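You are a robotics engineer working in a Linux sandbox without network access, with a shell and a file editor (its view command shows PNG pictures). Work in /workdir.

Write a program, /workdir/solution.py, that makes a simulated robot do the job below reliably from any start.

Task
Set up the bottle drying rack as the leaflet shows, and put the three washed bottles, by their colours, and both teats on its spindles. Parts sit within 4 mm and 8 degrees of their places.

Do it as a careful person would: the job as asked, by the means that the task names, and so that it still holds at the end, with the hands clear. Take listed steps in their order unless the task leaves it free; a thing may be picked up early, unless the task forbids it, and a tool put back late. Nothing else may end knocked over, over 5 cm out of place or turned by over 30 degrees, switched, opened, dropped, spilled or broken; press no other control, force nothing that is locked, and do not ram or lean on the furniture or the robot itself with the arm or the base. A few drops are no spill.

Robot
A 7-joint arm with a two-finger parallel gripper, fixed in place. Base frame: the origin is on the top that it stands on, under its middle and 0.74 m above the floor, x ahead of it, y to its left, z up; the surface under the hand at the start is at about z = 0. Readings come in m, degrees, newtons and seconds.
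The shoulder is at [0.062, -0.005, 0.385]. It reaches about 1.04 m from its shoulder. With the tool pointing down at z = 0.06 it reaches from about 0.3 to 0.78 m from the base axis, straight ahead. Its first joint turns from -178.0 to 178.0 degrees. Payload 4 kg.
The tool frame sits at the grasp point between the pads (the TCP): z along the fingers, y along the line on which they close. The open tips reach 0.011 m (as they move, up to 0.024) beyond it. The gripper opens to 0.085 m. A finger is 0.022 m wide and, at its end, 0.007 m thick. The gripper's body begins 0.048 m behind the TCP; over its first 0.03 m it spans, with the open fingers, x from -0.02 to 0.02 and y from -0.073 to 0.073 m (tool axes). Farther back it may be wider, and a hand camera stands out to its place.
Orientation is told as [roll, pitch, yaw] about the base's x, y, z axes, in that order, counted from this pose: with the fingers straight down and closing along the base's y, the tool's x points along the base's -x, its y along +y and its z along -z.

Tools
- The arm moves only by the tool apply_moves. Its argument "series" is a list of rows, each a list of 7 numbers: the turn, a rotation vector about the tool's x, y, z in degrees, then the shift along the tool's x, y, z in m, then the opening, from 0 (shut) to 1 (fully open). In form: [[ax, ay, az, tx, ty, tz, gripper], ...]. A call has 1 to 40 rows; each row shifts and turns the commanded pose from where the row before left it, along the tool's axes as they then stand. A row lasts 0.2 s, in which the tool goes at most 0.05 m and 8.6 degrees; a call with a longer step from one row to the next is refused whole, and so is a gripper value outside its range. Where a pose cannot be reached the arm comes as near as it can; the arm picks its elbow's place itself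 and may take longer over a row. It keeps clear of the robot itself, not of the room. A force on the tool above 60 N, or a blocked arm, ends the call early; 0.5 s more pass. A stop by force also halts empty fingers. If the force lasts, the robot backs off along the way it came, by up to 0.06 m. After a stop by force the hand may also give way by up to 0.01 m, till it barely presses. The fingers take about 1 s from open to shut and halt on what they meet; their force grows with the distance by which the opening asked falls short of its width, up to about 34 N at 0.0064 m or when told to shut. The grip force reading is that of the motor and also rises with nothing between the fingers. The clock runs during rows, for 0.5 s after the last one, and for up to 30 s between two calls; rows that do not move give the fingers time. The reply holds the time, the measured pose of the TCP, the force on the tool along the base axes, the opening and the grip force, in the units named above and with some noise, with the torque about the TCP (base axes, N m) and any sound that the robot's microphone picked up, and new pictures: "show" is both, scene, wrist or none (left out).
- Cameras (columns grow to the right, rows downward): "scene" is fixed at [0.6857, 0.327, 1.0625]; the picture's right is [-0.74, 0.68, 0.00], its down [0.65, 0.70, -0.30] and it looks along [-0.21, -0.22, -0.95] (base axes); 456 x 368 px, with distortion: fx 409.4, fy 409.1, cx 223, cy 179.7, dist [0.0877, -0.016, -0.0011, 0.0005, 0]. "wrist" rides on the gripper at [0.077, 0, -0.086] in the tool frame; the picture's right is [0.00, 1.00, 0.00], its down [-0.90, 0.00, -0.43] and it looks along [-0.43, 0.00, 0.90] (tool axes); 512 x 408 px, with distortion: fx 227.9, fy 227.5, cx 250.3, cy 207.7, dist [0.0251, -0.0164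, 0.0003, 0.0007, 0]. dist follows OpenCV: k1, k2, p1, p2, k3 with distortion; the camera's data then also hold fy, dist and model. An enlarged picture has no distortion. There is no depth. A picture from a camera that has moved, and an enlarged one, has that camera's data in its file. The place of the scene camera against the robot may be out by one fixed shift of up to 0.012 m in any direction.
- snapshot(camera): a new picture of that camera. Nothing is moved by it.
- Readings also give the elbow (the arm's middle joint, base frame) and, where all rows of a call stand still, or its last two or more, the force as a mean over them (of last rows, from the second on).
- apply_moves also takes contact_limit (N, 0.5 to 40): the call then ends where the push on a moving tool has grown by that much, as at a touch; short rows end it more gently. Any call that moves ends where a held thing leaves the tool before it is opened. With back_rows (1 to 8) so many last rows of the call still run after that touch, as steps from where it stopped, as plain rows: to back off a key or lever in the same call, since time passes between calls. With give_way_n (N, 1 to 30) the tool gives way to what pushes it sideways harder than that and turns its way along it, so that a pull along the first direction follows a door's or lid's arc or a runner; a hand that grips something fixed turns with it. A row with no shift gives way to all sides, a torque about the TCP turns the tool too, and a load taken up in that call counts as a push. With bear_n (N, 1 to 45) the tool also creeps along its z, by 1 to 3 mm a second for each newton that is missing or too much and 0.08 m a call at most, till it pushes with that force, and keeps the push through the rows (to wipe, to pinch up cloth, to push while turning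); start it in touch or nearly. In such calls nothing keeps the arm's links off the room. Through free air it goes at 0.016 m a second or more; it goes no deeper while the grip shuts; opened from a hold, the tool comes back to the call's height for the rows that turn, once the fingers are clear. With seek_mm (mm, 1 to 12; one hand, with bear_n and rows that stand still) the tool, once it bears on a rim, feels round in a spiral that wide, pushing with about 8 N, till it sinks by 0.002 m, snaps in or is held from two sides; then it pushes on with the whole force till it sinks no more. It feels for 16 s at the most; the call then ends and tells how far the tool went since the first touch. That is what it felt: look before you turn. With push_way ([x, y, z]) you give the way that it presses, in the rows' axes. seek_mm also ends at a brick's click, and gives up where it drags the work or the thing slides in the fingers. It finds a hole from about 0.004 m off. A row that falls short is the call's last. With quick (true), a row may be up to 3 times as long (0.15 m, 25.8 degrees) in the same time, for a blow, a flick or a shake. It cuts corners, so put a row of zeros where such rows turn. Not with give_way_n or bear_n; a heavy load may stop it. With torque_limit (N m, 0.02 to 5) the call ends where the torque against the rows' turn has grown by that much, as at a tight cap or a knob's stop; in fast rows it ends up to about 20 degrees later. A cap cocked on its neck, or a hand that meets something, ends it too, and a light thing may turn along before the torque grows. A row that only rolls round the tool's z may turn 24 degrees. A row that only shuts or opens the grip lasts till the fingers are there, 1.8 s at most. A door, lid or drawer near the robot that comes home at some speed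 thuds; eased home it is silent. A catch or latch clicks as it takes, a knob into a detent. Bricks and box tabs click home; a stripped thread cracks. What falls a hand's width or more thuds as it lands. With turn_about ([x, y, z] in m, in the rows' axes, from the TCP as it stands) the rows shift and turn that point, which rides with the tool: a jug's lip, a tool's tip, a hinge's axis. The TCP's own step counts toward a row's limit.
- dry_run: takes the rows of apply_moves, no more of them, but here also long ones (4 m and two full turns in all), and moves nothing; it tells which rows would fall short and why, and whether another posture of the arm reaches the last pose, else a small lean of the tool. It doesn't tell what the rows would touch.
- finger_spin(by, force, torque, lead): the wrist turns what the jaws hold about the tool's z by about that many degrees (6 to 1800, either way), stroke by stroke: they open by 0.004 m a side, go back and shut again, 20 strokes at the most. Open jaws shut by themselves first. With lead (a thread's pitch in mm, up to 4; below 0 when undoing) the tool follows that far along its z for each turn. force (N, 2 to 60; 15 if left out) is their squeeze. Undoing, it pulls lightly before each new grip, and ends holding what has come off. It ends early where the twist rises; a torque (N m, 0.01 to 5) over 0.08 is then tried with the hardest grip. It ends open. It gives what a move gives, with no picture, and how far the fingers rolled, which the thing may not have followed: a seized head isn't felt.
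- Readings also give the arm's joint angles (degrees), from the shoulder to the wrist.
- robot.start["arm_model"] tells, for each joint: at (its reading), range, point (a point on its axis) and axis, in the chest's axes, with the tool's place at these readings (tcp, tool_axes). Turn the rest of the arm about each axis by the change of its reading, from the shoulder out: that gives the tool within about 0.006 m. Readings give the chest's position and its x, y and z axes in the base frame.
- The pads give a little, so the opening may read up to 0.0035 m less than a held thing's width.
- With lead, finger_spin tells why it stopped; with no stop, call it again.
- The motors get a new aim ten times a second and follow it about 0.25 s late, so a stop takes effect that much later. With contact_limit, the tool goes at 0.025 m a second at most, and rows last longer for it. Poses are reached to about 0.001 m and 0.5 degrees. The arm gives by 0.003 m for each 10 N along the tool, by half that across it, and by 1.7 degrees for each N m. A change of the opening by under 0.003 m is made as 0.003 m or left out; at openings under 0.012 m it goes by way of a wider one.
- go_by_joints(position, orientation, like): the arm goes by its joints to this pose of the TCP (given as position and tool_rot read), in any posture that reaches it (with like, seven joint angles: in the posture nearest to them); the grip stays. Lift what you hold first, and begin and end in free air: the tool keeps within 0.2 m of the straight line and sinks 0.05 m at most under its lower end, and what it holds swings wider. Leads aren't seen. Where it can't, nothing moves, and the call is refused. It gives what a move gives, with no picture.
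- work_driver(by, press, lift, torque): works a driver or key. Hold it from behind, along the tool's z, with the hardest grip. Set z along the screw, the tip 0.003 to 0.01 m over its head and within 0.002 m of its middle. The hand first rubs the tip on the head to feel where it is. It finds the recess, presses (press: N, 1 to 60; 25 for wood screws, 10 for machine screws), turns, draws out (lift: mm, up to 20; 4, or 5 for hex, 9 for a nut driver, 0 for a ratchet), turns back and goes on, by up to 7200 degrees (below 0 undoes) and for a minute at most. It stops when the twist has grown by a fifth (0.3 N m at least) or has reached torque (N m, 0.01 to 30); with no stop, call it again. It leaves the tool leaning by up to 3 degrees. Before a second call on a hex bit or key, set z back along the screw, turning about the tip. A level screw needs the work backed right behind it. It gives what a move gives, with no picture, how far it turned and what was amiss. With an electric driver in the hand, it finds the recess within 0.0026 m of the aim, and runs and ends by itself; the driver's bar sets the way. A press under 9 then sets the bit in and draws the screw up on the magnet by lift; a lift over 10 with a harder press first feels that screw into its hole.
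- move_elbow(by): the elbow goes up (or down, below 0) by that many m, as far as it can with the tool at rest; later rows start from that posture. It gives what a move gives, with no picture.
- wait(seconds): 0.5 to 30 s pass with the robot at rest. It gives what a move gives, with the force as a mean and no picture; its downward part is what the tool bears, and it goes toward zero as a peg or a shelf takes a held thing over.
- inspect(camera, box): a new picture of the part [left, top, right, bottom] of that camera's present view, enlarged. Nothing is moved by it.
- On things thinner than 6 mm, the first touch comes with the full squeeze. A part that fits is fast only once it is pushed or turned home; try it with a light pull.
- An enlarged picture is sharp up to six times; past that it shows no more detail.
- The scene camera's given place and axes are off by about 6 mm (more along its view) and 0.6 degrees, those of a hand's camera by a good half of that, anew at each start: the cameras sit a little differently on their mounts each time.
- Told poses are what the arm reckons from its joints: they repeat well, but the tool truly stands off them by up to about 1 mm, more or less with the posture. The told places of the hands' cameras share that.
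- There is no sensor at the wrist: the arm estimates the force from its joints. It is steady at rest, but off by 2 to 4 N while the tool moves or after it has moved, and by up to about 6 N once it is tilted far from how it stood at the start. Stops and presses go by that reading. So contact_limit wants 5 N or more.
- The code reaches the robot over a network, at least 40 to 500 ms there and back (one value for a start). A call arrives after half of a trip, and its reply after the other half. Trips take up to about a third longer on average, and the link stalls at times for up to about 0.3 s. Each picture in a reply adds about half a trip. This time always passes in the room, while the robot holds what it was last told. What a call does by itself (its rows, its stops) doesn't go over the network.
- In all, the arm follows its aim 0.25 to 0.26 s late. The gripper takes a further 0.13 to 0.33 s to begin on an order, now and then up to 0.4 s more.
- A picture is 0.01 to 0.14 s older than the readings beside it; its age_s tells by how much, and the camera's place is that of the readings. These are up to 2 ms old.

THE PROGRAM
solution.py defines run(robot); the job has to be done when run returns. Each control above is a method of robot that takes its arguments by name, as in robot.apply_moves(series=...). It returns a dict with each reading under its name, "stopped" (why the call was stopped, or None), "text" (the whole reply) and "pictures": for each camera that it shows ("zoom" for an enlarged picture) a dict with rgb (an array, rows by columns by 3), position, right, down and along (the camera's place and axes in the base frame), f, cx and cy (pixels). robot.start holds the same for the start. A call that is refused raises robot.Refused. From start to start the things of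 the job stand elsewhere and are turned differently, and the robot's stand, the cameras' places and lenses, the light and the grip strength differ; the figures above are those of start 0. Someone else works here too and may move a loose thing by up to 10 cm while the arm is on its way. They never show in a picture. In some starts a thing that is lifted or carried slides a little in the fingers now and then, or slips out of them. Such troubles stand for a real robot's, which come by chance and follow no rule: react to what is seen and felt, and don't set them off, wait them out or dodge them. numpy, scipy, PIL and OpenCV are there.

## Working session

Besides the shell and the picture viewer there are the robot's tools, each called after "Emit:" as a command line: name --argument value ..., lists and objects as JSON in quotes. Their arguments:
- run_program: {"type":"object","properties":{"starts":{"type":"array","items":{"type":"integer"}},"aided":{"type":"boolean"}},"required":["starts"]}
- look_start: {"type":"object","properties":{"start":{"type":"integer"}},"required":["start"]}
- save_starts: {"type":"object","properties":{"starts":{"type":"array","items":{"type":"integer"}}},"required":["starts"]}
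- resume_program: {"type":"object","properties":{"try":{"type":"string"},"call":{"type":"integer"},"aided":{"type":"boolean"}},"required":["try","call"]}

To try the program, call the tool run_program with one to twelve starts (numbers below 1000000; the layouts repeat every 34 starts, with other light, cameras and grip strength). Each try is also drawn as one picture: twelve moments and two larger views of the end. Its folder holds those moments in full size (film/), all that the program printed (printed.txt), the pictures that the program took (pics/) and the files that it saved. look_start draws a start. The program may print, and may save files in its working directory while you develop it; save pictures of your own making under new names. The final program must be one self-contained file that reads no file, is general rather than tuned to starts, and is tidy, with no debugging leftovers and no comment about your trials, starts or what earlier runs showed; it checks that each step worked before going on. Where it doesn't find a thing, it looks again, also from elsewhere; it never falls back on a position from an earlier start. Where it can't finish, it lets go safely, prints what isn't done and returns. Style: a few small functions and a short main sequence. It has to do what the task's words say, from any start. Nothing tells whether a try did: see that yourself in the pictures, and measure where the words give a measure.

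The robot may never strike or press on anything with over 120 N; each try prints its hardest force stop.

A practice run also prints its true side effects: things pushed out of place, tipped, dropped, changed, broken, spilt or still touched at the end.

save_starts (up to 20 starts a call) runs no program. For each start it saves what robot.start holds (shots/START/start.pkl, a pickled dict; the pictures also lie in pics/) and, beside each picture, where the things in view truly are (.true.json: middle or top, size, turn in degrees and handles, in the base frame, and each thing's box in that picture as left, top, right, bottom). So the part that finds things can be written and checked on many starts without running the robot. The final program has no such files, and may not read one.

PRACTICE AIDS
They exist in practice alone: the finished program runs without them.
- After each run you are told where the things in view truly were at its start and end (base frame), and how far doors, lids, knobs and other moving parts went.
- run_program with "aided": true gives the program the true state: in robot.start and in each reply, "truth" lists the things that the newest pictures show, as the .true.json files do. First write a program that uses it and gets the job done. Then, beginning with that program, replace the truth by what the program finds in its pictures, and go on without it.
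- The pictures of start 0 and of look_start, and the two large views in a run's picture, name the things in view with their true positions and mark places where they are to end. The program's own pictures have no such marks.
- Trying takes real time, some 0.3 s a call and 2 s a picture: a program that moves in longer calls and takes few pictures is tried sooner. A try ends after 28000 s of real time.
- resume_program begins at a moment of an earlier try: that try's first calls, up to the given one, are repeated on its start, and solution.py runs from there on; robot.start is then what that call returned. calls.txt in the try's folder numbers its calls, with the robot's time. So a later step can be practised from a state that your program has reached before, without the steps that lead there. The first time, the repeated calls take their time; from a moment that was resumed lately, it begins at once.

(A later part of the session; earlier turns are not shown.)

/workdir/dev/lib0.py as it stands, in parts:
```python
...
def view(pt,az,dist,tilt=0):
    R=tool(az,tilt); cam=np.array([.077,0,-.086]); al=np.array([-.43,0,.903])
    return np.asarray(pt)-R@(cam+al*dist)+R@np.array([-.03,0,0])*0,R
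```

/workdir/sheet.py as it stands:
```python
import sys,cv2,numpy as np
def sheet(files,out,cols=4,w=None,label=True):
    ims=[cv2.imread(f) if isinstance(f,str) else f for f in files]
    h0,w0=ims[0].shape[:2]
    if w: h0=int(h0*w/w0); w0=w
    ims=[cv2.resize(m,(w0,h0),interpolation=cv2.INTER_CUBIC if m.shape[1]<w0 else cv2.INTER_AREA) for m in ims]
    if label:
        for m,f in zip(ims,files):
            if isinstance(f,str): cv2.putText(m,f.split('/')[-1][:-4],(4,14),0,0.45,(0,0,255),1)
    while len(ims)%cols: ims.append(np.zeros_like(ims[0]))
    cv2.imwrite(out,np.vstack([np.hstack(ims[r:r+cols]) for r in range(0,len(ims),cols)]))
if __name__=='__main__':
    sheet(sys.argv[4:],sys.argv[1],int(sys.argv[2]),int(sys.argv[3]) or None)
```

```bash
cd /workdir; cut -c1-210 runs/007_start4/printed.txt | sed -e 's/\] \[[-0-9., ]*\] \[/] [/' | sed -n 3,75p | cut -c1-170; python3 sheet.py v/s.png 4 400 $(ls runs/007_start4/pics/*{zoom,wrist}.png | sort | tail -n +2 | head -12)
```

```text
[0.3468, -0.3714, 0.2093] [-0.1, -0.3, 90.2]
 still [0.3464, -0.3705, 0.2096] [-0.1, -0.1, 90.2]
[0.4067, -0.2808, 0.3004] [-0.1, -0.1, 90.3]
 still [0.4067, -0.2809, 0.3003] [-0.1, -0.2, 90.2]
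[0.3465, -0.3715, 0.2096] [-0.1, -0.3, 90.2]
[0.4067, -0.2806, 0.3002] [-0.1, 0.0, 90.2]
[0.3467, -0.3706, 0.2095] [-0.1, -0.4, 90.2]
[0.4066, -0.2806, 0.3001] [-0.1, 0.0, 90.2]
== grate
go t=17.4 [ 0.1214 -0.2592  0.3003] err mm [-0.6  0.8  0.2] deg [ 0.   0.  -0.2] [0.3, -0.4, 0.1] 0.0383
go t=19.3 [ 0.1224 -0.259   0.0698] err mm [ 0.4  1.  -0.2] deg [0.1 0.1 0. ] [-0.4, -1.9, -0.1] 0.0383
go t=20.2 [ 0.1219 -0.2602  0.0401] err mm [-0.1 -0.2  0.1] deg [-0.1  0.  -0. ] [-0.1, -2.0, 0.6] 0.0383
go t=21.1 [ 0.1218 -0.2605  0.0398] err mm [-0.2 -0.5 -0.2] deg [0. 0. 0.] [-0.8, -2.8, 0.1] 0.0383
grip 22.5 0.0139 25.7 [-0.7, -2.9, 0.1]
go t=23.6 [ 0.1215 -0.2593  0.1105] err mm [-0.5  0.7  0.5] deg [0. 0. 0.] [1.3, -0.7, -2.3] 0.0139
go t=27.6 [ 0.407  -0.2817  0.1107] err mm [ 0.  -0.7  0.7] deg [ 0.3 -0.3  0.2] [0.1, -0.6, -2.0] 0.0139
go t=29.4 [ 0.4081 -0.2808  0.0692] err mm [ 1.1  0.2 -0.8] deg [-0.2  0.1  0.1] [-2.1, -1.1, -0.6] 0.0139
go t=30.3 [ 0.4066 -0.2807  0.0698] err mm [-0.4  0.3 -0.2] deg [-0.2  0.1  0. ] [-1.9, -1.9, 0.6] 0.0139
STOP stopped in row 9: the force on the tool changed by as much as was asked; the commanded pose now lies on the row's line, as far along as the tool got
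go t=33.6 [ 0.4067 -0.2813  0.049 ] err mm [-0.3 -0.3  5. ] deg [ 0.2  0.  -0.2] [-0.1, -1.0, 2.2] 0.0139
time: 33.6
position: [0.4067, -0.2813, 0.049]
tool_rot: [0.0, 0.1, -0.1]
contact_force: [-0.1, -1.0, 2.2]
ft_torque: [0.48, -0.03, -0.05]
grip_width: 0.0139
gripper_force: 25.7
joint angles: [-26.0, 52.3, 19.7, 107.2, -36.0, 26.9, -108.8]
elbow: [0.3579, -0.151, 0.6409]
joints allow a turn about the tool's z of: [90.0, -360.0]
chest position: [-0.0, -0.0002, 0.3848]
chest axes: [[1.0, 0.0, 0.0], [0.0, 1.0, 0.0], [0.0, 0.0, 1.0]]
stopped in row 9: the force on the tool changed by as much as was asked; the commanded pose now lies on the row's line, as far along as the tool got
force [2.6, 0.0, 1.5] [ 0.4069 -0.281   0.049 ]
grip 36.3 0.0383 0.0 [0.2, -0.3, -0.7]
go t=37.5 [ 0.4065 -0.2802  0.11  ] err mm [-0.5  0.8  0. ] deg [0. 0. 0.] [-0.1, -1.3, -0.4] 0.0383
    white drip base [0.406, -0.258, 0.013] 0.0 0 [0.0, 0.025]
    green rack grate [0.405, -0.248, 0.031] 0.0 0 [0.013, 0.049]
go t=40.9 [ 0.4077 -0.2785  0.2005] err mm [ 0.7 -0.5  0.5] deg [0.1 0.  0.1] [0.7, -1.9, -0.3] 0.0383
== tall0
go t=42.8 [ 0.5839 -0.3362  0.2092] err mm [-0.1 -0.2 -0.8] deg [ 0.2  0.2 -0.1] [0.2, -1.3, 0.9] 0.0383
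go t=44.2 [ 0.5839 -0.3363  0.1207] err mm [-0.1 -0.3  0.7] deg [-0.  -0.2 -0. ] [-0.1, -1.8, -0.6] 0.0383
go t=45.8 [ 0.5844 -0.3359  0.0903] err mm [0.4 0.1 0.3] deg [-0.1  0.  -0. ] [-0.8, -0.7, 0.0] 0.0383
go t=47.4 [ 0.5836 -0.3369  0.0893] err mm [-0.4 -0.9 -0.7] deg [0. 0. 0.] [-1.0, 0.4, -1.2] 0.0383
grip 49.1 0.0119 26.2 [-0.8, 0.6, -1.1]
go t=50.6 [ 0.583  -0.3351  0.21  ] err mm [-1.   0.9  0. ] deg [0. 0. 0.] [-1.0, -1.4, -0.5] 0.0119
go t=53.4 [ 0.3325 -0.2209  0.21  ] err mm [0.5 0.1 0. ] deg [ 0.1 -0.  -0.1] [0.3, -0.4, -0.8] 0.0119
go t=54.7 [ 0.3324 -0.2214  0.1277] err mm [ 0.4 -0.4 -0.3] deg [-0.1 -0.1  0. ] [-0.8, 0.2, -0.1] 0.0119
go t=55.6 [ 0.3326 -0.2214  0.1282] err mm [ 0.6 -0.4  0.2] deg [-0.1 -0.1  0. ] [-0.7, 0.0, -0.3] 0.0119
STOP stopped in row 9: the force on the tool changed by as much as was asked; the commanded pose now lies on the row's line, as far along as the tool got
go t=59.0 [ 0.3316 -0.2208  0.1059] err mm [-0.4  0.2  3.9] deg [ 0.  -0.  -0.1] [-1.0, -0.6, 1.2] 0.0119
time: 59.0
position: [0.3316, -0.2208, 0.1059]
tool_rot: [-0.1, 0.1, 89.9]
contact_force: [-1.0, -0.6, 1.2]
ft_torque: [0.39, -0.1, -0.05]
grip_width: 0.0119
gripper_force: 26.0
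joint angles: [-37.0, 37.9, 3.1, 125.4, -6.5, 16.7, -44.4]
elbow: [0.264, -0.1599, 0.7169]
joints allow a turn about the tool's z of: [190.0, -300.0]
chest position: [-0.0, -0.0002, 0.3848]
chest axes: [[1.0, 0.0, 0.0], [0.0, 1.0, 0.0], [0.0, 0.0, 1.0]]
stopped in row 9: the force on the tool changed by as much as was asked; the commanded pose now lies on the row's line, as far along as the tool got
force [-1.1, -0.4, 0.9] [ 0.3317 -0.2209  0.1059]
grip 61.6 0.0389 0.1 [-1.1, -0.6, 0.5]
go t=63.1 [ 0.3322 -0.2208  0.2102] err mm [0.2 0.2 0.2] deg [-0.  -0.1  0. ] [-0.7, -0.4, -0.9] 0.0389
== tall1
go t=65.9 [ 0.5838 -0.2597  0.2094] err mm [-0.2  0.3 -0.8] deg [ 0.   0.1 -0. ] [1.9, -1.0, -0.7] 0.0389
go t=67.2 [ 0.584  -0.2599  0.1202] err mm [0.  0.1 0.2] deg [ 0.1 -0.  -0. ] [-1.4, -1.0, 1.9] 0.0389
go t=68.0 [ 0.584  -0.26    0.0906] err mm [0.  0.  0.6] deg [-0.1  0.   0. ] [-0.5, -0.3, -0.4] 0.0389
go t=68.9 [ 0.5839 -0.26    0.0889] err mm [-0.1  0.  -1.1] deg [0. 0. 0.] [-0.9, 0.3, -1.4] 0.0389
grip 70.4 0.0119 25.9 [0.2, -1.8, -1.8]
```

View /workdir/v/s.png

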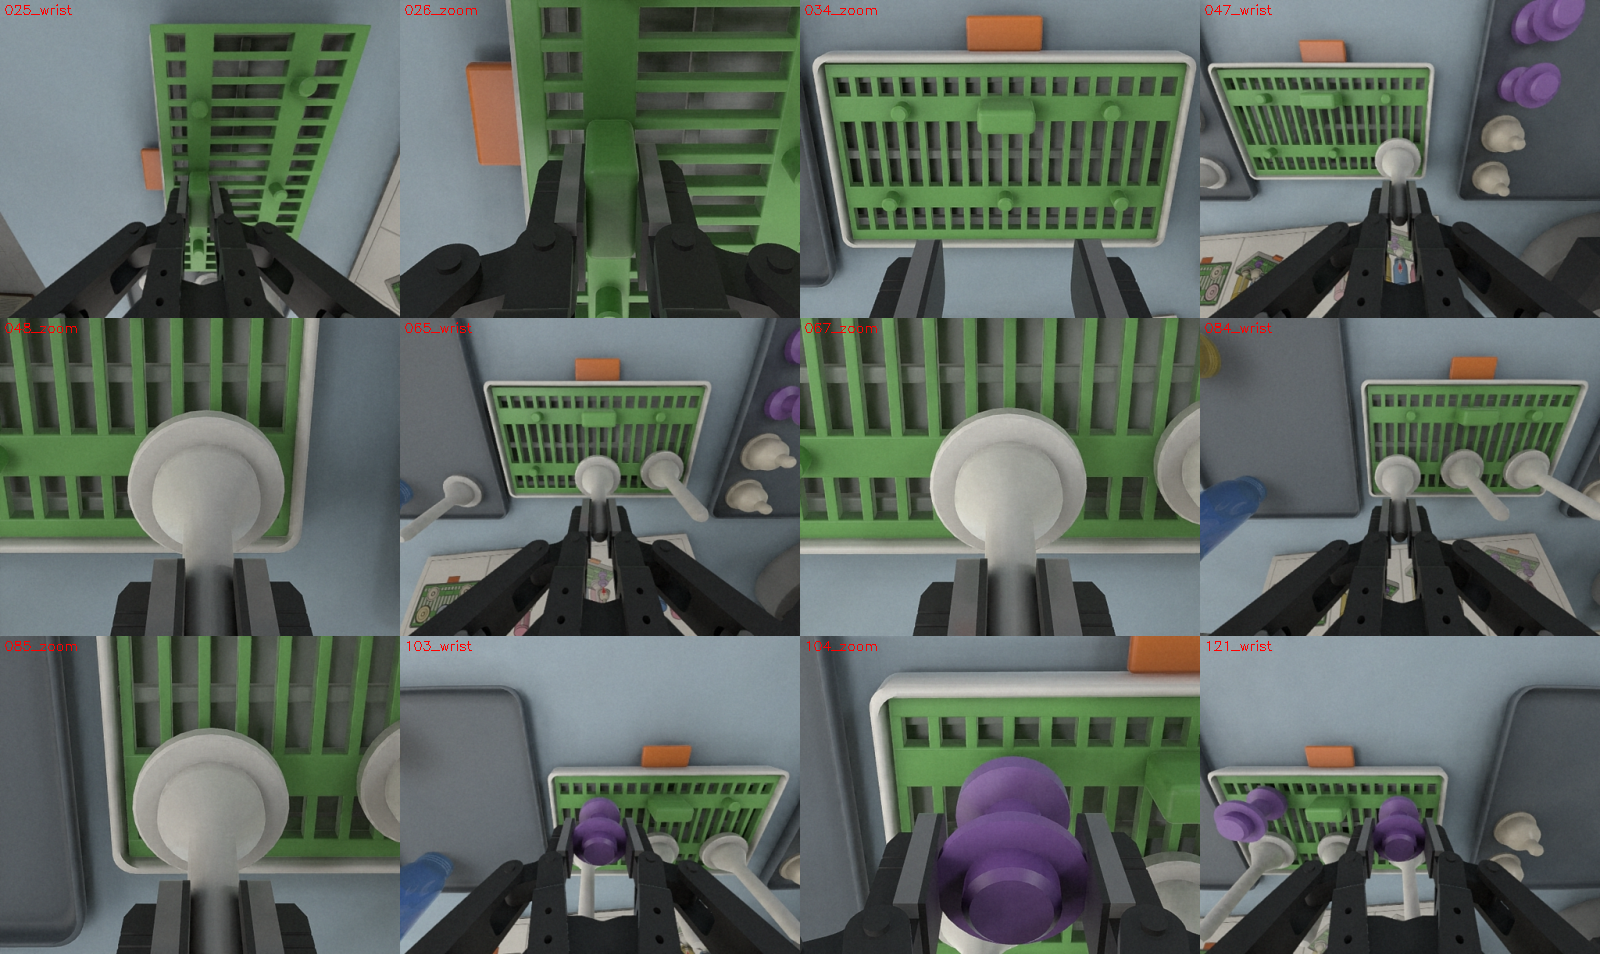

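```bash
cd /workdir; cat > dev/col.py <<'EOF'
import pickle,json,cv2,numpy as np,collections
np.set_printoptions(precision=2,suppress=True,linewidth=200)
def proj(p,X):
    d=X-p['position']; z=d@p['along']; x=(d@p['right'])/z; y=(d@p['down'])/z; r=x*x+y*y; k=1+p['dist'][0]*r+p['dist'][1]*r*r
    return np.stack([p['cx']+p['f']*x*k,p['cy']+p['fy']*y*k],-1)
S=collections.defaultdict(list); tiles=[]; gaps=[]
for i in range(34):
    s=pickle.load(open(f'shots/{i}/start.pkl','rb')); p=s['pictures']['scene']
    t={}
    for c in ('scene','wrist'):
        for x in json.load(open(f'shots/{i}/pics/000_{c}.true.json'))['things']: t[x['name']]=x
    b=t['white drip base']; a=np.radians(b['yaw']); U=np.array([np.cos(a),np.sin(a),0]);V=np.array([-np.sin(a),np.cos(a),0]); B=np.array(b['centre'])+0.01*V
    if 'bottle rack leaflet' in t:
        l=t['bottle rack leaflet']; a=np.radians(l['yaw']); u=np.array([np.cos(a),np.sin(a),0]);v=np.array([-np.sin(a),np.cos(a),0]); L=np.array(l['centre'])
        gaps.append([i,*[round(float(q),2) for s_ in(-1,1) for q in ((L+s_*.21*u-.0965*v-B)@U,(L+s_*.21*u-.0965*v-B)@V)]])
    else: L=B+.3*V+[0,0,.12];u=U;v=V
    w=v*.58+np.array([0,0,.81])
    X=L+np.linspace(-.25,.25,300)[None,:,None]*u+np.linspace(0.03,-.2,138)[:,None,None]*w
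    uv=proj(p,X).astype('f4'); tiles.append(cv2.putText(cv2.convertScaleAbs(cv2.remap(p['rgb'][...,::-1],uv[...,0],uv[...,1],cv2.INTER_CUBIC),alpha=1.4),str(i),(3,14),0,.5,(0,0,255),1))
    im=cv2.blur(p['rgb'].astype('f4'),(3,3))
    def at(X):
        q=np.round(proj(p,np.array(X))).astype(int); return np.log(im[q[1],q[0]]+1)
    tab=np.median([at(B*[1,1,0]-0.13*V+k*U) for k in np.linspace(-.1,.1,7)],0)
    S['table abs'].append([tab[0]-tab[1],tab[2]-tab[1],tab.mean()])
    def add(n,X): c=at(X)-tab; S[n].append([c[0]-c[1],c[2]-c[1],c.mean()])
    for n,x in t.items():
        if 'tray' in n or 'leaf' in n or 'grate' in n: continue
        add(n,[*x['centre'][:2],x['foot_top_z'][1] if 'bottle' in n else x['foot_top_z'][0]+0.012])
    add('tab',B-.075*V); g=t['green rack grate']; a=np.radians(g['yaw']); add('grate',np.array(g['centre'])+.033*np.array([np.sin(a),-np.cos(a),0.3]))
    add('floor',B-.33*V)
for n,v in S.items(): print('%-24s'%n,np.percentile(v,[10,50,90],axis=0).T.tolist().__repr__()[:0],*[np.percentile(np.array(v)[:,k],[5,25,50,75,95]) for k in range(3)])
print(gaps)
while len(tiles)%6: tiles.append(tiles[0]*0)
cv2.imwrite('v/s.png',np.vstack([np.hstack(tiles[r:r+6]) for r in range(0,len(tiles),6)]))
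EOF
python3 dev/col.py
```

```text
table abs                 [-0.14 -0.11 -0.09 -0.07 -0.02] [-0.    0.01  0.03  0.05  0.08] [4.63 4.87 4.93 4.98 5.04]
white drip base           [0.1  0.11 0.11 0.12 0.12] [-0.1  -0.09 -0.09 -0.08 -0.07] [0.01 0.13 0.16 0.18 0.22]
tall white spindle        [0.09 0.1  0.1  0.11 0.12] [-0.1  -0.08 -0.08 -0.07 -0.06] [-0.58 -0.14 -0.09  0.03  0.22]
short purple spindle      [0.28 0.38 0.41 0.42 0.45] [0.28 0.4  0.43 0.47 0.5 ] [-0.57 -0.41 -0.37 -0.29 -0.2 ]
washed pink bottle        [0.08 0.38 0.4  0.41 0.43] [0.02 0.03 0.03 0.04 0.05] [-0.16  0.08  0.09  0.15  0.22]
washed blue bottle        [-0.21 -0.2  -0.18 -0.15 -0.05] [0.09 0.21 0.23 0.24 0.25] [-0.22 -0.17 -0.15 -0.06  0.02]
washed yellow bottle      [0.14 0.22 0.23 0.24 0.25] [-1.   -0.88 -0.81 -0.69 -0.37] [-0.16 -0.09 -0.03  0.02  0.08]
washed silicone teat      [0.05 0.11 0.12 0.13 0.15] [-0.17 -0.15 -0.14 -0.13 -0.06] [-0.74 -0.18 -0.03  0.07  0.26]
tab                       [0.12 0.31 0.55 0.63 0.68] [-0.72 -0.63 -0.45 -0.2  -0.1 ] [-0.59 -0.46 -0.39 -0.28  0.05]
grate                     [-0.37 -0.31 -0.29 -0.28 -0.25] [-0.73 -0.66 -0.62 -0.56 -0.45] [-1.15 -0.82 -0.57 -0.42 -0.31]
floor                     [0.08 0.09 0.1  0.1  0.1 ] [-0.07 -0.06 -0.05 -0.05 -0.04] [-0.33 -0.22 -0.18 -0.14 -0.05]
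[[0, -0.28, 0.13, 0.13, 0.22], [1, -0.22, 0.18, 0.2, 0.1], [2, -0.22, 0.24, 0.19, 0.13], [3, -0.13, 0.18, 0.29, 0.18], [6, -0.12, 0.25, 0.3, 0.2], [8, -0.13, 0.19, 0.28, 0.11], [10, -0.13, 0.2, 0.29, 0.14], [11, -0.26, 0.18, 0.15, 0.23], [13, -0.35, 0.17, 0.07, 0.12], [15, -0.16, 0.14, 0.26, 0.12], [16, -0.11, 0.17, 0.31, 0.15], [17, -0.16, -0.12, -0.14, 0.3], [18, -0.08, 0.24, 0.34, 0.24], [19, -0.29, 0.15, 0.13, 0.13], [21, -0.24, 0.14, 0.18, 0.17], [22, -0.2, 0.23, 0.22, 0.21], [23, -0.21, 0.25, 0.19, 0.13], [24, -0.18, 0.14, 0.24, 0.11], [25, -0.18, 0.23, 0.24, 0.24], [26, -0.2, 0.2, 0.21, 0.1], [27, -0.13, 0.17, 0.29, 0.12], [28, -0.17, 0.25, 0.23, 0.13], [29, -0.27, 0.12, 0.15, 0.16], [30, -0.18, 0.18, 0.23, 0.1], [31, -0.14, 0.22, 0.26, 0.11], [32, -0.13, 0.22, 0.29, 0.16], [33, -0.16, 0.2, 0.26, 0.17]]
```

View /workdir/v/s.png

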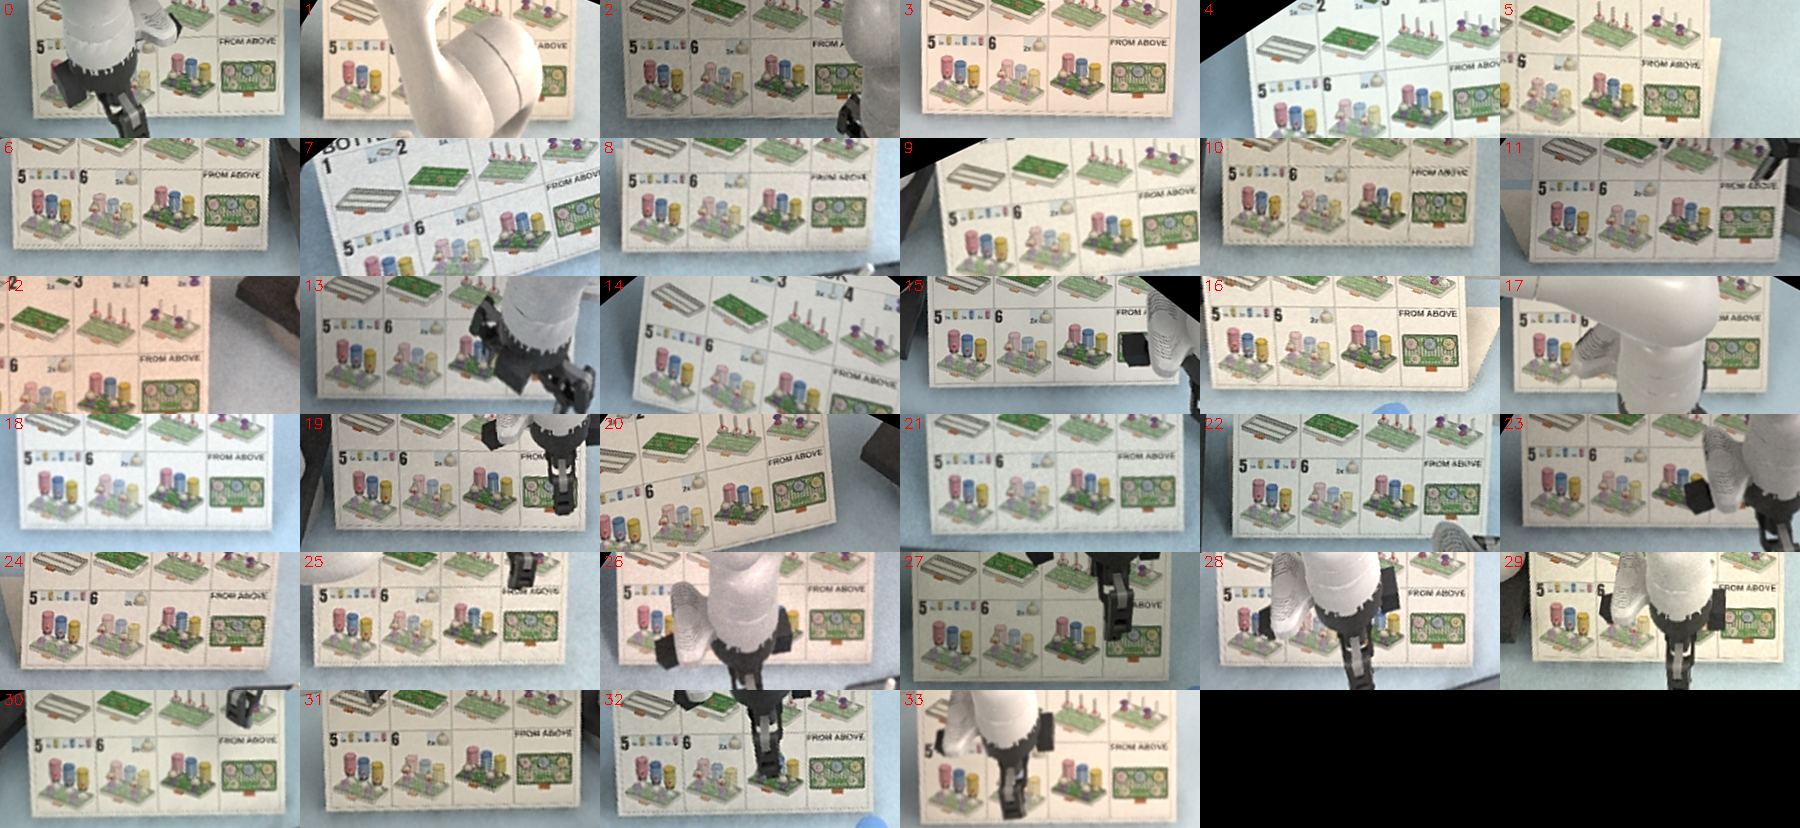

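```bash
cd /workdir; python3 - <<'EOF'
import pickle,cv2,numpy as np
s=pickle.load(open('shots/0/start.pkl','rb')); im=s['pictures']['scene']['rgb']; png=cv2.imread('shots/0/pics/000_scene.png')[...,::-1]
for n,(x,y) in dict(table=(200,230),blue=(313,140),pink=(313,170),yellow=(345,200),base=(195,150),tray=(295,205),floor=(200,320)).items(): print(n,im[y,x],png[y,x])
L=pickle.load(open('runs/007_start4/log.pkl','rb'))
for e in L[:8]:
    im=e['pic']['rgb']; print(e['tag'],im.shape,im.mean().round(1),np.percentile(im,99), e['pic']['f'])
a=L[2]['pic']['rgb']; print(a[40,60],a[380,250],a[78,100]); a=L[3]['pic']['rgb']; print(a[30,250],a[250,250],a[80,150]); a=L[4]['pic']['rgb']; print(a[200,490],a[220,250]); print(a[130:150,262,:].T); print(a[108:126,262,:].T)
EOF
```

```text
table [131 146 150] [131 146 150]
blue [ 98 129 165] [ 98 129 165]
pink [196 147 154] [196 147 154]
yellow [204 179  96] [204 179  96]
base [181 180 170] [181 180 170]
tray [ 95 101 103] [ 95 101 103]
floor [130 131 127] [130 131 127]
grate (408, 512, 3) 99.7 163.0 227.9
grate (410, 512, 3) 80.1 165.0 566.4
seated (410, 512, 3) 103.3 188.0 587.7
tall0 (408, 512, 3) 91.3 179.0 227.9
tall0 (410, 512, 3) 97.5 177.0 779.6
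tall1 (408, 512, 3) 90.5 170.0 227.9
tall1 (410, 512, 3) 108.0 200.0 780.1
tall2 (408, 512, 3) 91.8 167.0 227.9
[127 139 146] [133 149 154] [178 177 170]
[139 155 164] [59 63 61] [169 148 135]
[74 82 86] [161 163 156]
[[163 165 166 163 167 167 167 166 163 162 164 164 163 161 160 162 161 161
  158 160]
 [161 163 165 161 165 166 166 164 163 161 162 161 161 160 158 162 160 160
  158 158]
 [159 161 162 159 161 161 159 159 158 157 157 157 156 154 153 155 154 156
  153 154]]
[[ 83  79  78  78  81  80  79  74  76  68  80 126 127 124 128 128 128 126]
 [ 88  85  83  82  86  85  82  78  81  73  87 131 131 129 133 133 134 132]
 [ 81  78  76  76  78  76  75  71  73  65  78 123 123 119 124 124 125 123]]
```

```bash
cd /workdir; cat > dev/m2.py <<'EOF'
import pickle,cv2,numpy as np,json
def proj(p,X):
    d=X-p['position']; z=d@p['along']; x=(d@p['right'])/z; y=(d@p['down'])/z; r=x*x+y*y; k=1+p['dist'][0]*r+p['dist'][1]*r*r
    return np.stack([p['cx']+p['f']*x*k,p['cy']+p['fy']*y*k],-1)
T=[]
for i in (0,11,16,24):
    p=pickle.load(open(f'shots/{i}/start.pkl','rb'))['pictures']['scene']
    im=cv2.resize(cv2.convertScaleAbs(p['rgb'][...,::-1],alpha=1.5),None,fx=2,fy=2,interpolation=cv2.INTER_CUBIC)
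    def line(P,c): cv2.polylines(im,[np.round(proj(p,np.array(P))*2+.5).astype(int)],True,c,1)
    for z,c in((0.1,(0,0,255)),(0.075,(0,255,255))): line([[.15,.12,z],[.15,-.12,z],[-.17,-.12,z],[-.17,.12,z]],c)
    a=np.linspace(0,6.28,40); line(np.c_[.13*np.cos(a),.13*np.sin(a),a*0],(0,255,0))
    for l in json.load(open(f'shots/{i}/pics/000_scene.true.json'))['things']:
        if 'leaflet' in l['name']:
            a=np.radians(l['yaw']); u=np.array([np.cos(a),np.sin(a),0]);v=np.array([-np.sin(a),np.cos(a),0]); L=np.array(l['centre'])*[1,1,0]; z=np.array([0,0,1])
            line([L-.21*u-.0965*v,L+.21*u-.0965*v,L+.21*u+.0965*v+.265*z,L-.21*u+.0965*v+.265*z],(255,0,0))
    T.append(im)
cv2.imwrite('v/s.png',cv2.resize(np.vstack([np.hstack(T[:2]),np.hstack(T[2:])]),None,fx=.85,fy=.85,interpolation=cv2.INTER_AREA))
EOF
python3 dev/m2.py
```

```text
(no output)
```

View /workdir/v/s.png

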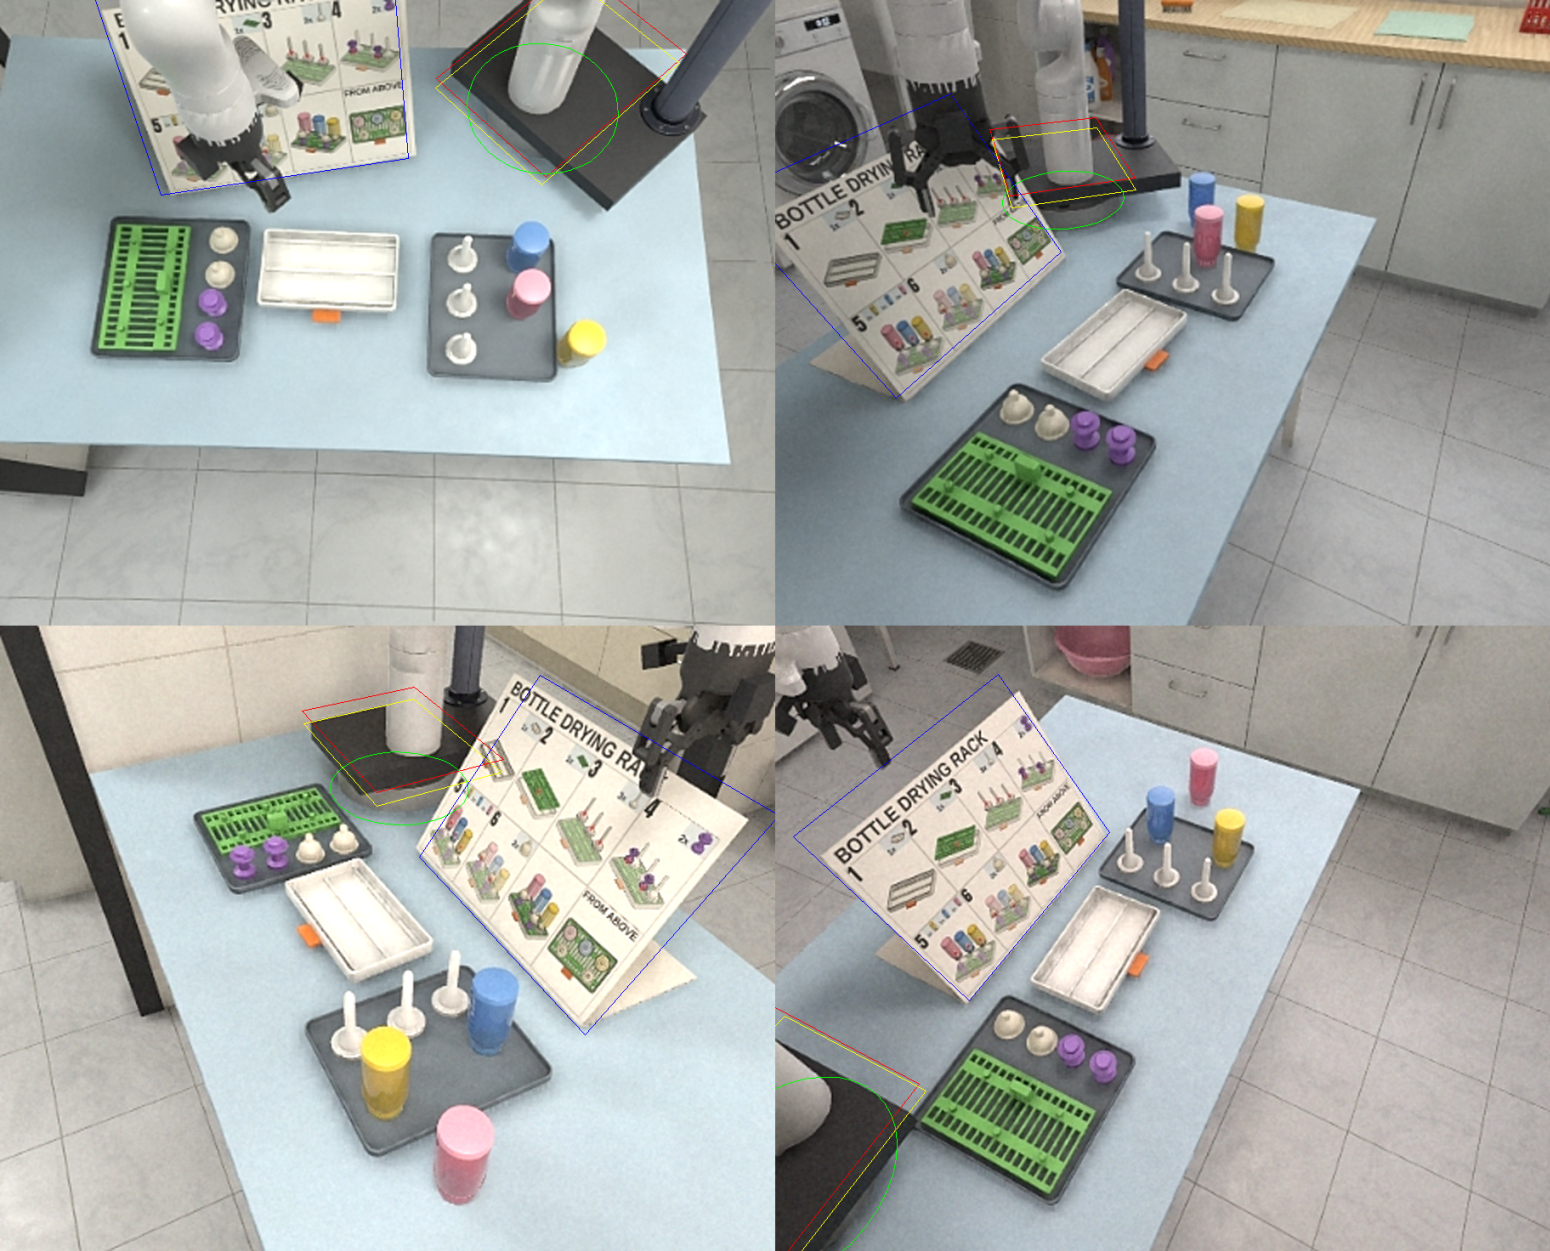

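```bash
cd /workdir; cat > dev/p1.py <<'EOF'
"""Set up the bottle drying rack as its leaflet shows.

Every part has a small model made of convex pieces. The outline of a model is matched to the
pictures to find a loose part, to see how it lies in the fingers and to check how it sits.
Poses are 4 x 4 matrices in the robot's base frame; lengths are in m and angles in degrees.
"""
from dataclasses import dataclass
from itertools import product

import cv2
import numpy as np
from numpy.linalg import inv, norm
from scipy.optimize import least_squares
from scipy.spatial.transform import Rotation

MM = 0.001
UP = np.array([0.0, 0.0, 1.0])


class Unfinished(Exception):
    """A step that could not be done."""


# ---------------------------------------------------------------- geometry

def pose(place=(0, 0, 0), turn=(0, 0, 0)):
    """The pose with this place and this rotation vector."""
    matrix = np.eye(4)
    matrix[:3, :3] = Rotation.from_rotvec(turn, degrees=True).as_matrix()
    matrix[:3, 3] = place
    return matrix


def turn_of(matrix):
    return Rotation.from_matrix(matrix[:3, :3]).as_rotvec(degrees=True)


def placed(matrix, points):
    return np.asarray(points) @ matrix[:3, :3].T + matrix[:3, 3]


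def unit(vectors):
    return vectors / np.maximum(norm(vectors, axis=-1, keepdims=True), 1e-12)


def wrap(angle):
    return (angle + 180) % 360 - 180


def heading(vector):
    return np.degrees(np.arctan2(vector[1], vector[0]))


def lean(matrix):
    """The angle between a part's axis and the vertical."""
    return np.degrees(np.arccos(np.clip(matrix[2, 2], -1, 1)))


def ramp(value, zero, one):
    return np.clip((value - zero) / (one - zero), 0, 1)


# ---------------------------------------------------------------- the parts (sizes in mm)

def lathe(*profile, at=(0, 0), flats=(0, 0)):
    """A round piece from (radius, height) pairs; flats stretch it into a rounded box."""
    angles = np.radians(np.arange(4.5, 360, 9))
    ring = np.c_[np.cos(angles), np.sin(angles)]
    return MM * np.vstack([np.c_[at + np.sign(ring) * flats + radius * ring, np.full(len(ring), height)]
                           for radius, height in profile])


def block(x, y, z):
    return MM * np.array(list(product(x, y, z)), float)


@dataclass(eq=False)
class Kind:
    name: str
    colour: str
    pieces: list
    grip_at: tuple = (0, 0, 0)    # where the TCP goes
    width: float = 0              # between the fingers there
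    squeeze: float = None         # by how much the fingers press in; None is the full grip
    entry: float = 0              # how far the part goes down over or into its seat
    round: bool = True

    def __post_init__(self):
        self.points = np.vstack(self.pieces)
        self.middle = (self.points.min(0) + self.points.max(0)) / 2
        self.radius = norm(self.points - self.middle, axis=1).max()


REAR_PEGS = [(-74, 27), (0, 27), (74, 27)]
FRONT_PEGS = [(-62, -33), (62, -33)]

BASE = Kind("drip base", "white", round=False, pieces=[
    lathe((4, 0), (7, 1), (8, 4), (8, 23.5), (7.5, 24.6), (6.5, 25), flats=(102, 57))])
TAB = Kind("tab", "orange", round=False, pieces=[block((-20, 20), (-85, -65), (0, 6))])
GRATE = Kind("grate", "green", grip_at=(0, -33 * MM, 36 * MM), width=14 * MM, entry=12 * MM, round=False, pieces=[
    *[block((-105, 105), y, (0, 8)) for y in ((-60, -52), (-41, -25), (19, 35), (52, 60))],
    *[block((x - 2, x + 2), (-60, 60), (0, 8)) for x in np.linspace(-103, 103, 17)],
    *[lathe((5, 8), (5, 19), (4, 20), at=peg) for peg in REAR_PEGS + FRONT_PEGS],
    lathe((2, 8), (2, 34), (0.5, 36), at=(0, -33), flats=(14, 5))])
TALL = Kind("tall spindle", "white", grip_at=(0, 0, 84 * MM), width=12 * MM, entry=12 * MM, pieces=[
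    lathe((23, 0), (24, 1), (24, 7), (23, 8)), lathe((16, 8), (16, 16), (6.5, 28)),
    lathe((6.5, 28), (5.5, 91), (4, 94))])
SHORT = Kind("short spindle", "purple", grip_at=(0, 0, 43 * MM), width=38 * MM, entry=12 * MM, pieces=[
    lathe((16, 0), (17, 1), (17, 8), (8.7, 12)), lathe((8.7, 12), (7.7, 32)),
    lathe((7.7, 32), (19, 36), (19, 40)), lathe((11.4, 40), (11.4, 46), (9.5, 48))])
TEAT = Kind("teat", "cream", grip_at=(0, 0, 27 * MM), width=34 * MM, squeeze=3 * MM, entry=8 * MM, pieces=[
    lathe((23, 0), (23, 3)), lathe((17.5, 3), (17.5, 11), (15.5, 18), (11, 24), (6, 28)),
    lathe((5.5, 28), (5.8, 37), (4, 41))])
PINK, BLUE, YELLOW = (
    Kind(f"{colour} bottle", colour, grip_at=(0, 0, 90 * MM), width=52 * MM, entry=86 * MM, pieces=[
        lathe((20, 0), (20, 16)), lathe((20, 16), (26, 30), (26, 106), (24, 108))])
    for colour in ("pink", "blue", "yellow"))
LEAFLET = Kind("leaflet", "white", round=False, pieces=[
    MM * np.array([(x, y, z) for x in (-210, 210) for y, z in ((0, 0), (140, 265))])])

EOF
cat > dev/p2.py <<'EOF'

# ---------------------------------------------------------------- seeing

# Hue, and the saturations at which a colour begins and is plain, in the plane of log(R/G), log(B/G).
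HUES = {"green": (-127, 0.2, 0.4), "yellow": (-80, 0.2, 0.4), "orange": (-47, 0.25, 0.45),
        "pink": (22, 0.08, 0.18), "purple": (60, 0.15, 0.35), "blue": (132, 0.2, 0.3)}
PALE = {"white": (0, 0), "cream": (0.01, -0.04)}
TABLE_TINT = np.array([-0.105, 0.085])


def tint_of(rgb):
    logs = np.log(cv2.GaussianBlur(rgb, (0, 0), 0.7) + 6)
    return logs[..., [0, 2]] - logs[..., 1:2]


def colour_cast(picture):
    """The tint that white things have in this camera: it pairs with that of the pale blue table."""
    tint = tint_of(cv2.blur(picture["rgb"].astype("f4"), (3, 3)))[picture["rgb"].min(2) > 60]
    step, span = 0.005, 0.4
    counts = np.histogram2d(*tint.T, bins=round(2 * span / step), range=[(-span, span)] * 2)[0]
    counts = cv2.GaussianBlur(counts, (0, 0), 2.5)
    pairs = counts * np.roll(counts, -np.round(TABLE_TINT / step).astype(int), (0, 1))
    return (np.array(np.unravel_index(pairs.argmax(), pairs.shape)) + 0.5) * step - span


def camera_pose(picture):
    matrix = pose(picture["position"])
    matrix[:3, :3] = Rotation.from_matrix(np.c_[picture["right"], picture["down"], picture["along"]]).as_matrix()
    return matrix


class View:
    """A picture without distortion, its camera's pose, and the pieces known to block the sight."""

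    def __init__(self, picture, camera, cast, blockers=()):
        self.camera, self.eye, self.f, self.blockers = camera, camera[:3, 3], picture["f"], list(blockers)
        self.lens = np.array([[self.f, 0, picture["cx"]], [0, picture.get("fy", self.f), picture["cy"]], [0, 0, 1]])
        self.rgb = picture["rgb"].astype("f4")
        if "dist" in picture:
            self.rgb = cv2.undistort(self.rgb, self.lens, np.array(picture["dist"], float))
        self.tint = tint_of(self.rgb) - np.float32(cast)
        self.maps = {}

    def likeness(self, colour):
        """How much each pixel looks like this colour, from 0 to 1."""
        if colour not in self.maps:
            bright = cv2.GaussianBlur(self.rgb.max(2), (0, 0), 0.6)
            if colour in PALE:
                like = ramp(norm(self.tint - PALE[colour], axis=2), 0.11, 0.05)
                like *= ramp(bright / max(np.percentile(bright, 98), 1), 0.35, 0.85)
            else:
                hue, begins, plain = HUES[colour]
                like = ramp(abs(wrap(heading(self.tint.T).T - hue)), 26, 14)
                like *= ramp(norm(self.tint, axis=2), begins, plain) * ramp(bright, 20, 35)
            self.maps[colour] = like.astype("f4")
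        return self.maps[colour]

    def pixels(self, points):
        rays = (points - self.eye) @ (self.lens @ self.camera[:3, :3].T).T
        return rays[..., :2] / np.maximum(rays[..., 2:], 1e-3)

    def holds(self, points):
        pixels = self.pixels(points)
        return ((pixels > 3) & (pixels < np.array(self.rgb.shape[1::-1]) - 4)).all(-1)

    def sample(self, image, points):
        """The image's values at a two-dimensional array of points."""
        return cv2.remap(image, self.pixels(points).astype("f4"), None, cv2.INTER_LINEAR)


def rim_of(piece, eye):
    """The edges that bound a convex piece as seen from the eye, with their outward normals."""
    rays = unit(piece - eye)
    ahead = unit(rays.mean(0))
    side = unit(np.cross(ahead, (0.6, 0.8, 0.1)))
    flat = np.c_[rays @ side, rays @ np.cross(ahead, side)] / np.maximum(rays @ ahead, 0.02)[:, None]
    first = cv2.convexHull((1e3 * flat).astype("f4"), returnPoints=False).ravel()
    second = np.roll(first, -1)
    normals = np.cross(rays[second], rays[first])
    return piece[first], piece[second], unit(normals), norm(normals, axis=1)


def outline(kind, where, view, blockers=()):
    """Points on the part's outline, their outward normals, and which of them the view can show."""
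    rims = [rim_of(placed(where, piece), view.eye) for piece in kind.pieces]
    starts, ends, normals, spans = (np.concatenate(column) for column in zip(*rims))
    ends_at = np.cumsum(spans)
    marks = np.linspace(0, ends_at[-1], 300 if len(rims) < 9 else 2000, endpoint=False)
    edge = np.searchsorted(ends_at, marks, side="right")
    share = (ends_at[edge] - marks) / spans[edge]
    points, normals = ends[edge] + share[:, None] * (starts[edge] - ends[edge]), normals[edge]
    rays = points + 0.2 * MM * normals - view.eye

    def clear_of(rims):
        return np.all([np.ones(len(rays), bool)] + [(rays @ rim[2].T).max(1) > 0 for rim in rims], axis=0)

    outer = clear_of(rims)
    shown = clear_of([rim_of(piece, view.eye) for piece in [*view.blockers, *blockers]]) & view.holds(points)
    return points[outer], normals[outer], shown[outer]


def edge_offsets(view, colour, points, normals, reach):
    """How far along each normal the colour ends in the picture, and how clearly."""
    pixel = np.median(norm(points - view.eye, axis=1)) / view.f
    count = int(np.ceil(reach / pixel)) + 3
    steps = np.arange(-count, count + 1)
    lines = points[:, None] + pixel * steps[:, None] * normals[:, None]
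    like, rgb = view.sample(view.likeness(colour), lines), view.sample(view.rgb, lines)
    fall = np.maximum(like[:, :-6] + like[:, 1:-5] - like[:, 5:-1] - like[:, 6:], 0) / 2
    slope = norm(rgb[:, 4:-2] - rgb[:, 2:-4], axis=2)
    best = (fall * slope * (1 - 0.5 * (steps[3:-3] / count) ** 2)).argmax(1)
    rows = np.arange(len(points))
    near = np.clip(best[:, None] + (-1, 0, 1), 0, slope.shape[1] - 1)
    weights = slope[rows[:, None], near] ** 2 + 1e-6
    return pixel * ((near * weights).sum(1) / weights.sum(1) + steps[3]), ramp(fall[rows, best], 0.08, 0.25)


def fit(kind, guess, view, slack, frame=None, reach=5 * MM, blockers=()):
    """Match the part's outline to the view; return its pose and the share of the outline that is there.

    slack: how far the guess may be off along and about the axes of frame (by default the base
    frame's axes at the part).
    """
    frame = pose(guess[:3, 3]) if frame is None else frame
    pixel = norm(placed(guess, kind.middle) - view.eye) / view.f
    prior = np.diag(1 / np.r_[slack[:3], np.radians(slack[3:])] ** 2)
    change, where = np.zeros(6), guess
    for attempt in range(9):
        width = max(reach * 0.65 ** attempt, 2.5 * pixel, 0.8 * MM)
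        points, normals, shown = outline(kind, where, view, blockers)
        if shown.sum() < 25:
            return guess, 0.0
        points, normals = points[shown], normals[shown]
        offsets, clear = edge_offsets(view, kind.colour, points, normals, width)
        along = normals @ frame[:3, :3]
        slopes = np.c_[along, np.cross(placed(inv(frame), points), along)]
        step = np.zeros(6)
        for scale in (1, 0.5, 0.25):
            weights = clear / (1 + ((offsets - slopes @ step) / (scale * width)) ** 2) ** 2
            weighted = slopes.T * weights * 60 / (len(points) * (0.2 * width) ** 2)
            step = np.linalg.solve(weighted @ slopes + prior, weighted @ offsets - prior @ change)
        change += step
        where = frame @ pose(change[:3], np.degrees(change[3:])) @ inv(frame) @ guess
    there = clear * (abs(offsets - slopes @ step) < max(1.2 * pixel, 0.7 * MM))
    return where, there.sum() / max(len(points), (0.4 if kind.round else 0.1) * len(shown))

EOF
cat > dev/dbg.py <<'EOF'
import pickle,json,sys,time,os
os.environ['OMP_NUM_THREADS']='1';os.environ['OPENBLAS_NUM_THREADS']='1'
for _f in ('p1','p2','p3','p4'):
    if os.path.exists(f'/workdir/dev/{_f}.py'): exec(compile(open(f'/workdir/dev/{_f}.py').read(),_f,'exec'))
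np.set_printoptions(precision=4,suppress=True,linewidth=200)
def draw(view,items,blockers=(),scale=1):
    im=np.clip(view.rgb[...,::-1]*1.2,0,255).astype('u1').copy()
    if scale!=1: im=cv2.resize(im,None,fx=scale,fy=scale,interpolation=cv2.INTER_CUBIC)
    for kind,where in items:
        P,N,sh=outline(kind,where,view,blockers)
        for q,s in zip((view.pixels(P)+.5)*scale-.5,sh):
            x,y=np.round(q).astype(int)
            if 0<=x<im.shape[1] and 0<=y<im.shape[0]: im[y:y+1+(scale>1.5),x:x+1+(scale>1.5)]=(0,0,255) if s else (255,128,0)
    return im
def tiles(ims,cols,out='/workdir/v/s.png',size=None):
    size=size or ims[0].shape[1::-1]; ims=[cv2.resize(m if m.ndim==3 else cv2.cvtColor(m,8),size,interpolation=cv2.INTER_AREA) for m in ims]
    while len(ims)%cols: ims.append(ims[0]*0)
    cv2.imwrite(out,np.vstack([np.hstack(ims[r:r+cols]) for r in range(0,len(ims),cols)]))
EOF
cat > dev/t1.py <<'EOF'
exec(open('/workdir/dev/dbg.py').read())
ims=[]
for i in range(34):
    s=pickle.load(open(f'shots/{i}/start.pkl','rb'))
    print(i,colour_cast(s['pictures']['scene']),colour_cast(s['pictures']['wrist']),end=' | ' if i%3<2 else '\n')
def show(p,cast):
    v=View(p,camera_pose(p),cast); out=np.zeros(v.rgb.shape)
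    for c,bgr in dict(green=(0,200,0),yellow=(0,255,255),orange=(0,128,255),pink=(180,130,255),purple=(200,0,150),blue=(255,80,0),white=(255,255,255)).items(): out+=v.likeness(c)[...,None]*bgr
    return np.clip(out,0,255).astype('u1')
for i in (7,12,16,27):
    p=pickle.load(open(f'shots/{i}/start.pkl','rb'))['pictures']['scene']; ims.append(show(p,colour_cast(p)))
for i in (7,12,26,27):
    p=pickle.load(open(f'shots/{i}/start.pkl','rb'))['pictures']['wrist']; ims.append(show(p,colour_cast(p)))
L=pickle.load(open('runs/007_start4/log.pkl','rb')); cast=colour_cast(L[3]['pic']); print(cast)
ims+= [show(L[k]['pic'],cast) for k in (4,10)]
L=pickle.load(open('runs/006_start4/log.pkl','rb')); ims+= [show(L[k]['pic'],cast) for k in (11,16)]
tiles(ims,4,size=(420,338))
EOF
python3 dev/t1.py
```

```text
0 [ 0.0025 -0.0475] [ 0.0225 -0.0675] | 1 [ 0.0775 -0.0875] [ 0.0825 -0.0875] | 2 [ 0.0225 -0.0525] [ 0.0375 -0.0575]
3 [ 0.0825 -0.0675] [ 0.0175 -0.0475] | 4 [-0.0475 -0.0075] [ 0.0025 -0.0275] | 5 [ 0.0325 -0.0825] [ 0.0275 -0.0525]
6 [ 0.0225 -0.0525] [-0.0075 -0.0325] | 7 [-0.0275  0.0225] [ 0.0425 -0.0125] | 8 [ 0.0025 -0.0275] [-0.0525 -0.0225]
9 [ 0.0175 -0.0475] [ 0.0425 -0.0325] | 10 [ 0.0325 -0.0775] [ 0.0225 -0.0775] | 11 [ 0.0125 -0.0375] [-0.0475 -0.0075]
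12 [ 0.1225 -0.0775] [ 0.0175 -0.0425] | 13 [-0.0025 -0.0075] [ 0.0675 -0.0525] | 14 [-0.0075 -0.0125] [-0.0275  0.0075]
15 [-0.0025 -0.0225] [ 0.0475 -0.0625] | 16 [ 0.0375 -0.0675] [ 0.0475 -0.0625] | 17 [ 0.0225 -0.0525] [ 0.0525 -0.0675]
18 [-0.0325  0.0225] [-0.0125 -0.0075] | 19 [ 0.0175 -0.0275] [-0.0025 -0.0225] | 20 [ 0.0425 -0.0475] [-0.0325  0.0025]
21 [-0.0325 -0.0075] [ 0.0175 -0.0375] | 22 [-0.0275 -0.0225] [ 0.0325 -0.0425] | 23 [ 0.0275 -0.0425] [-0.0075 -0.0675]
24 [ 0.0425 -0.0425] [ 0.0725 -0.0725] | 25 [ 0.0375 -0.0475] [ 0.0225 -0.0575] | 26 [ 0.0725 -0.0275] [-0.0225  0.0025]
27 [-0.0075 -0.0725] [ 0.0325 -0.1025] | 28 [ 0.0375 -0.0325] [-0.0375 -0.0125] | 29 [ 0.0275 -0.0925] [ 0.0525 -0.1075]
30 [-0.0125 -0.0425] [ 0.0075 -0.0475] | 31 [ 0.0225 -0.0575] [ 0.0425 -0.0925] | 32 [-0.0025 -0.0275] [ 0.0275 -0.0475]
33 [ 0.0625 -0.0675] [ 0.0875 -0.0875] | [ 0.0075 -0.0375]
```

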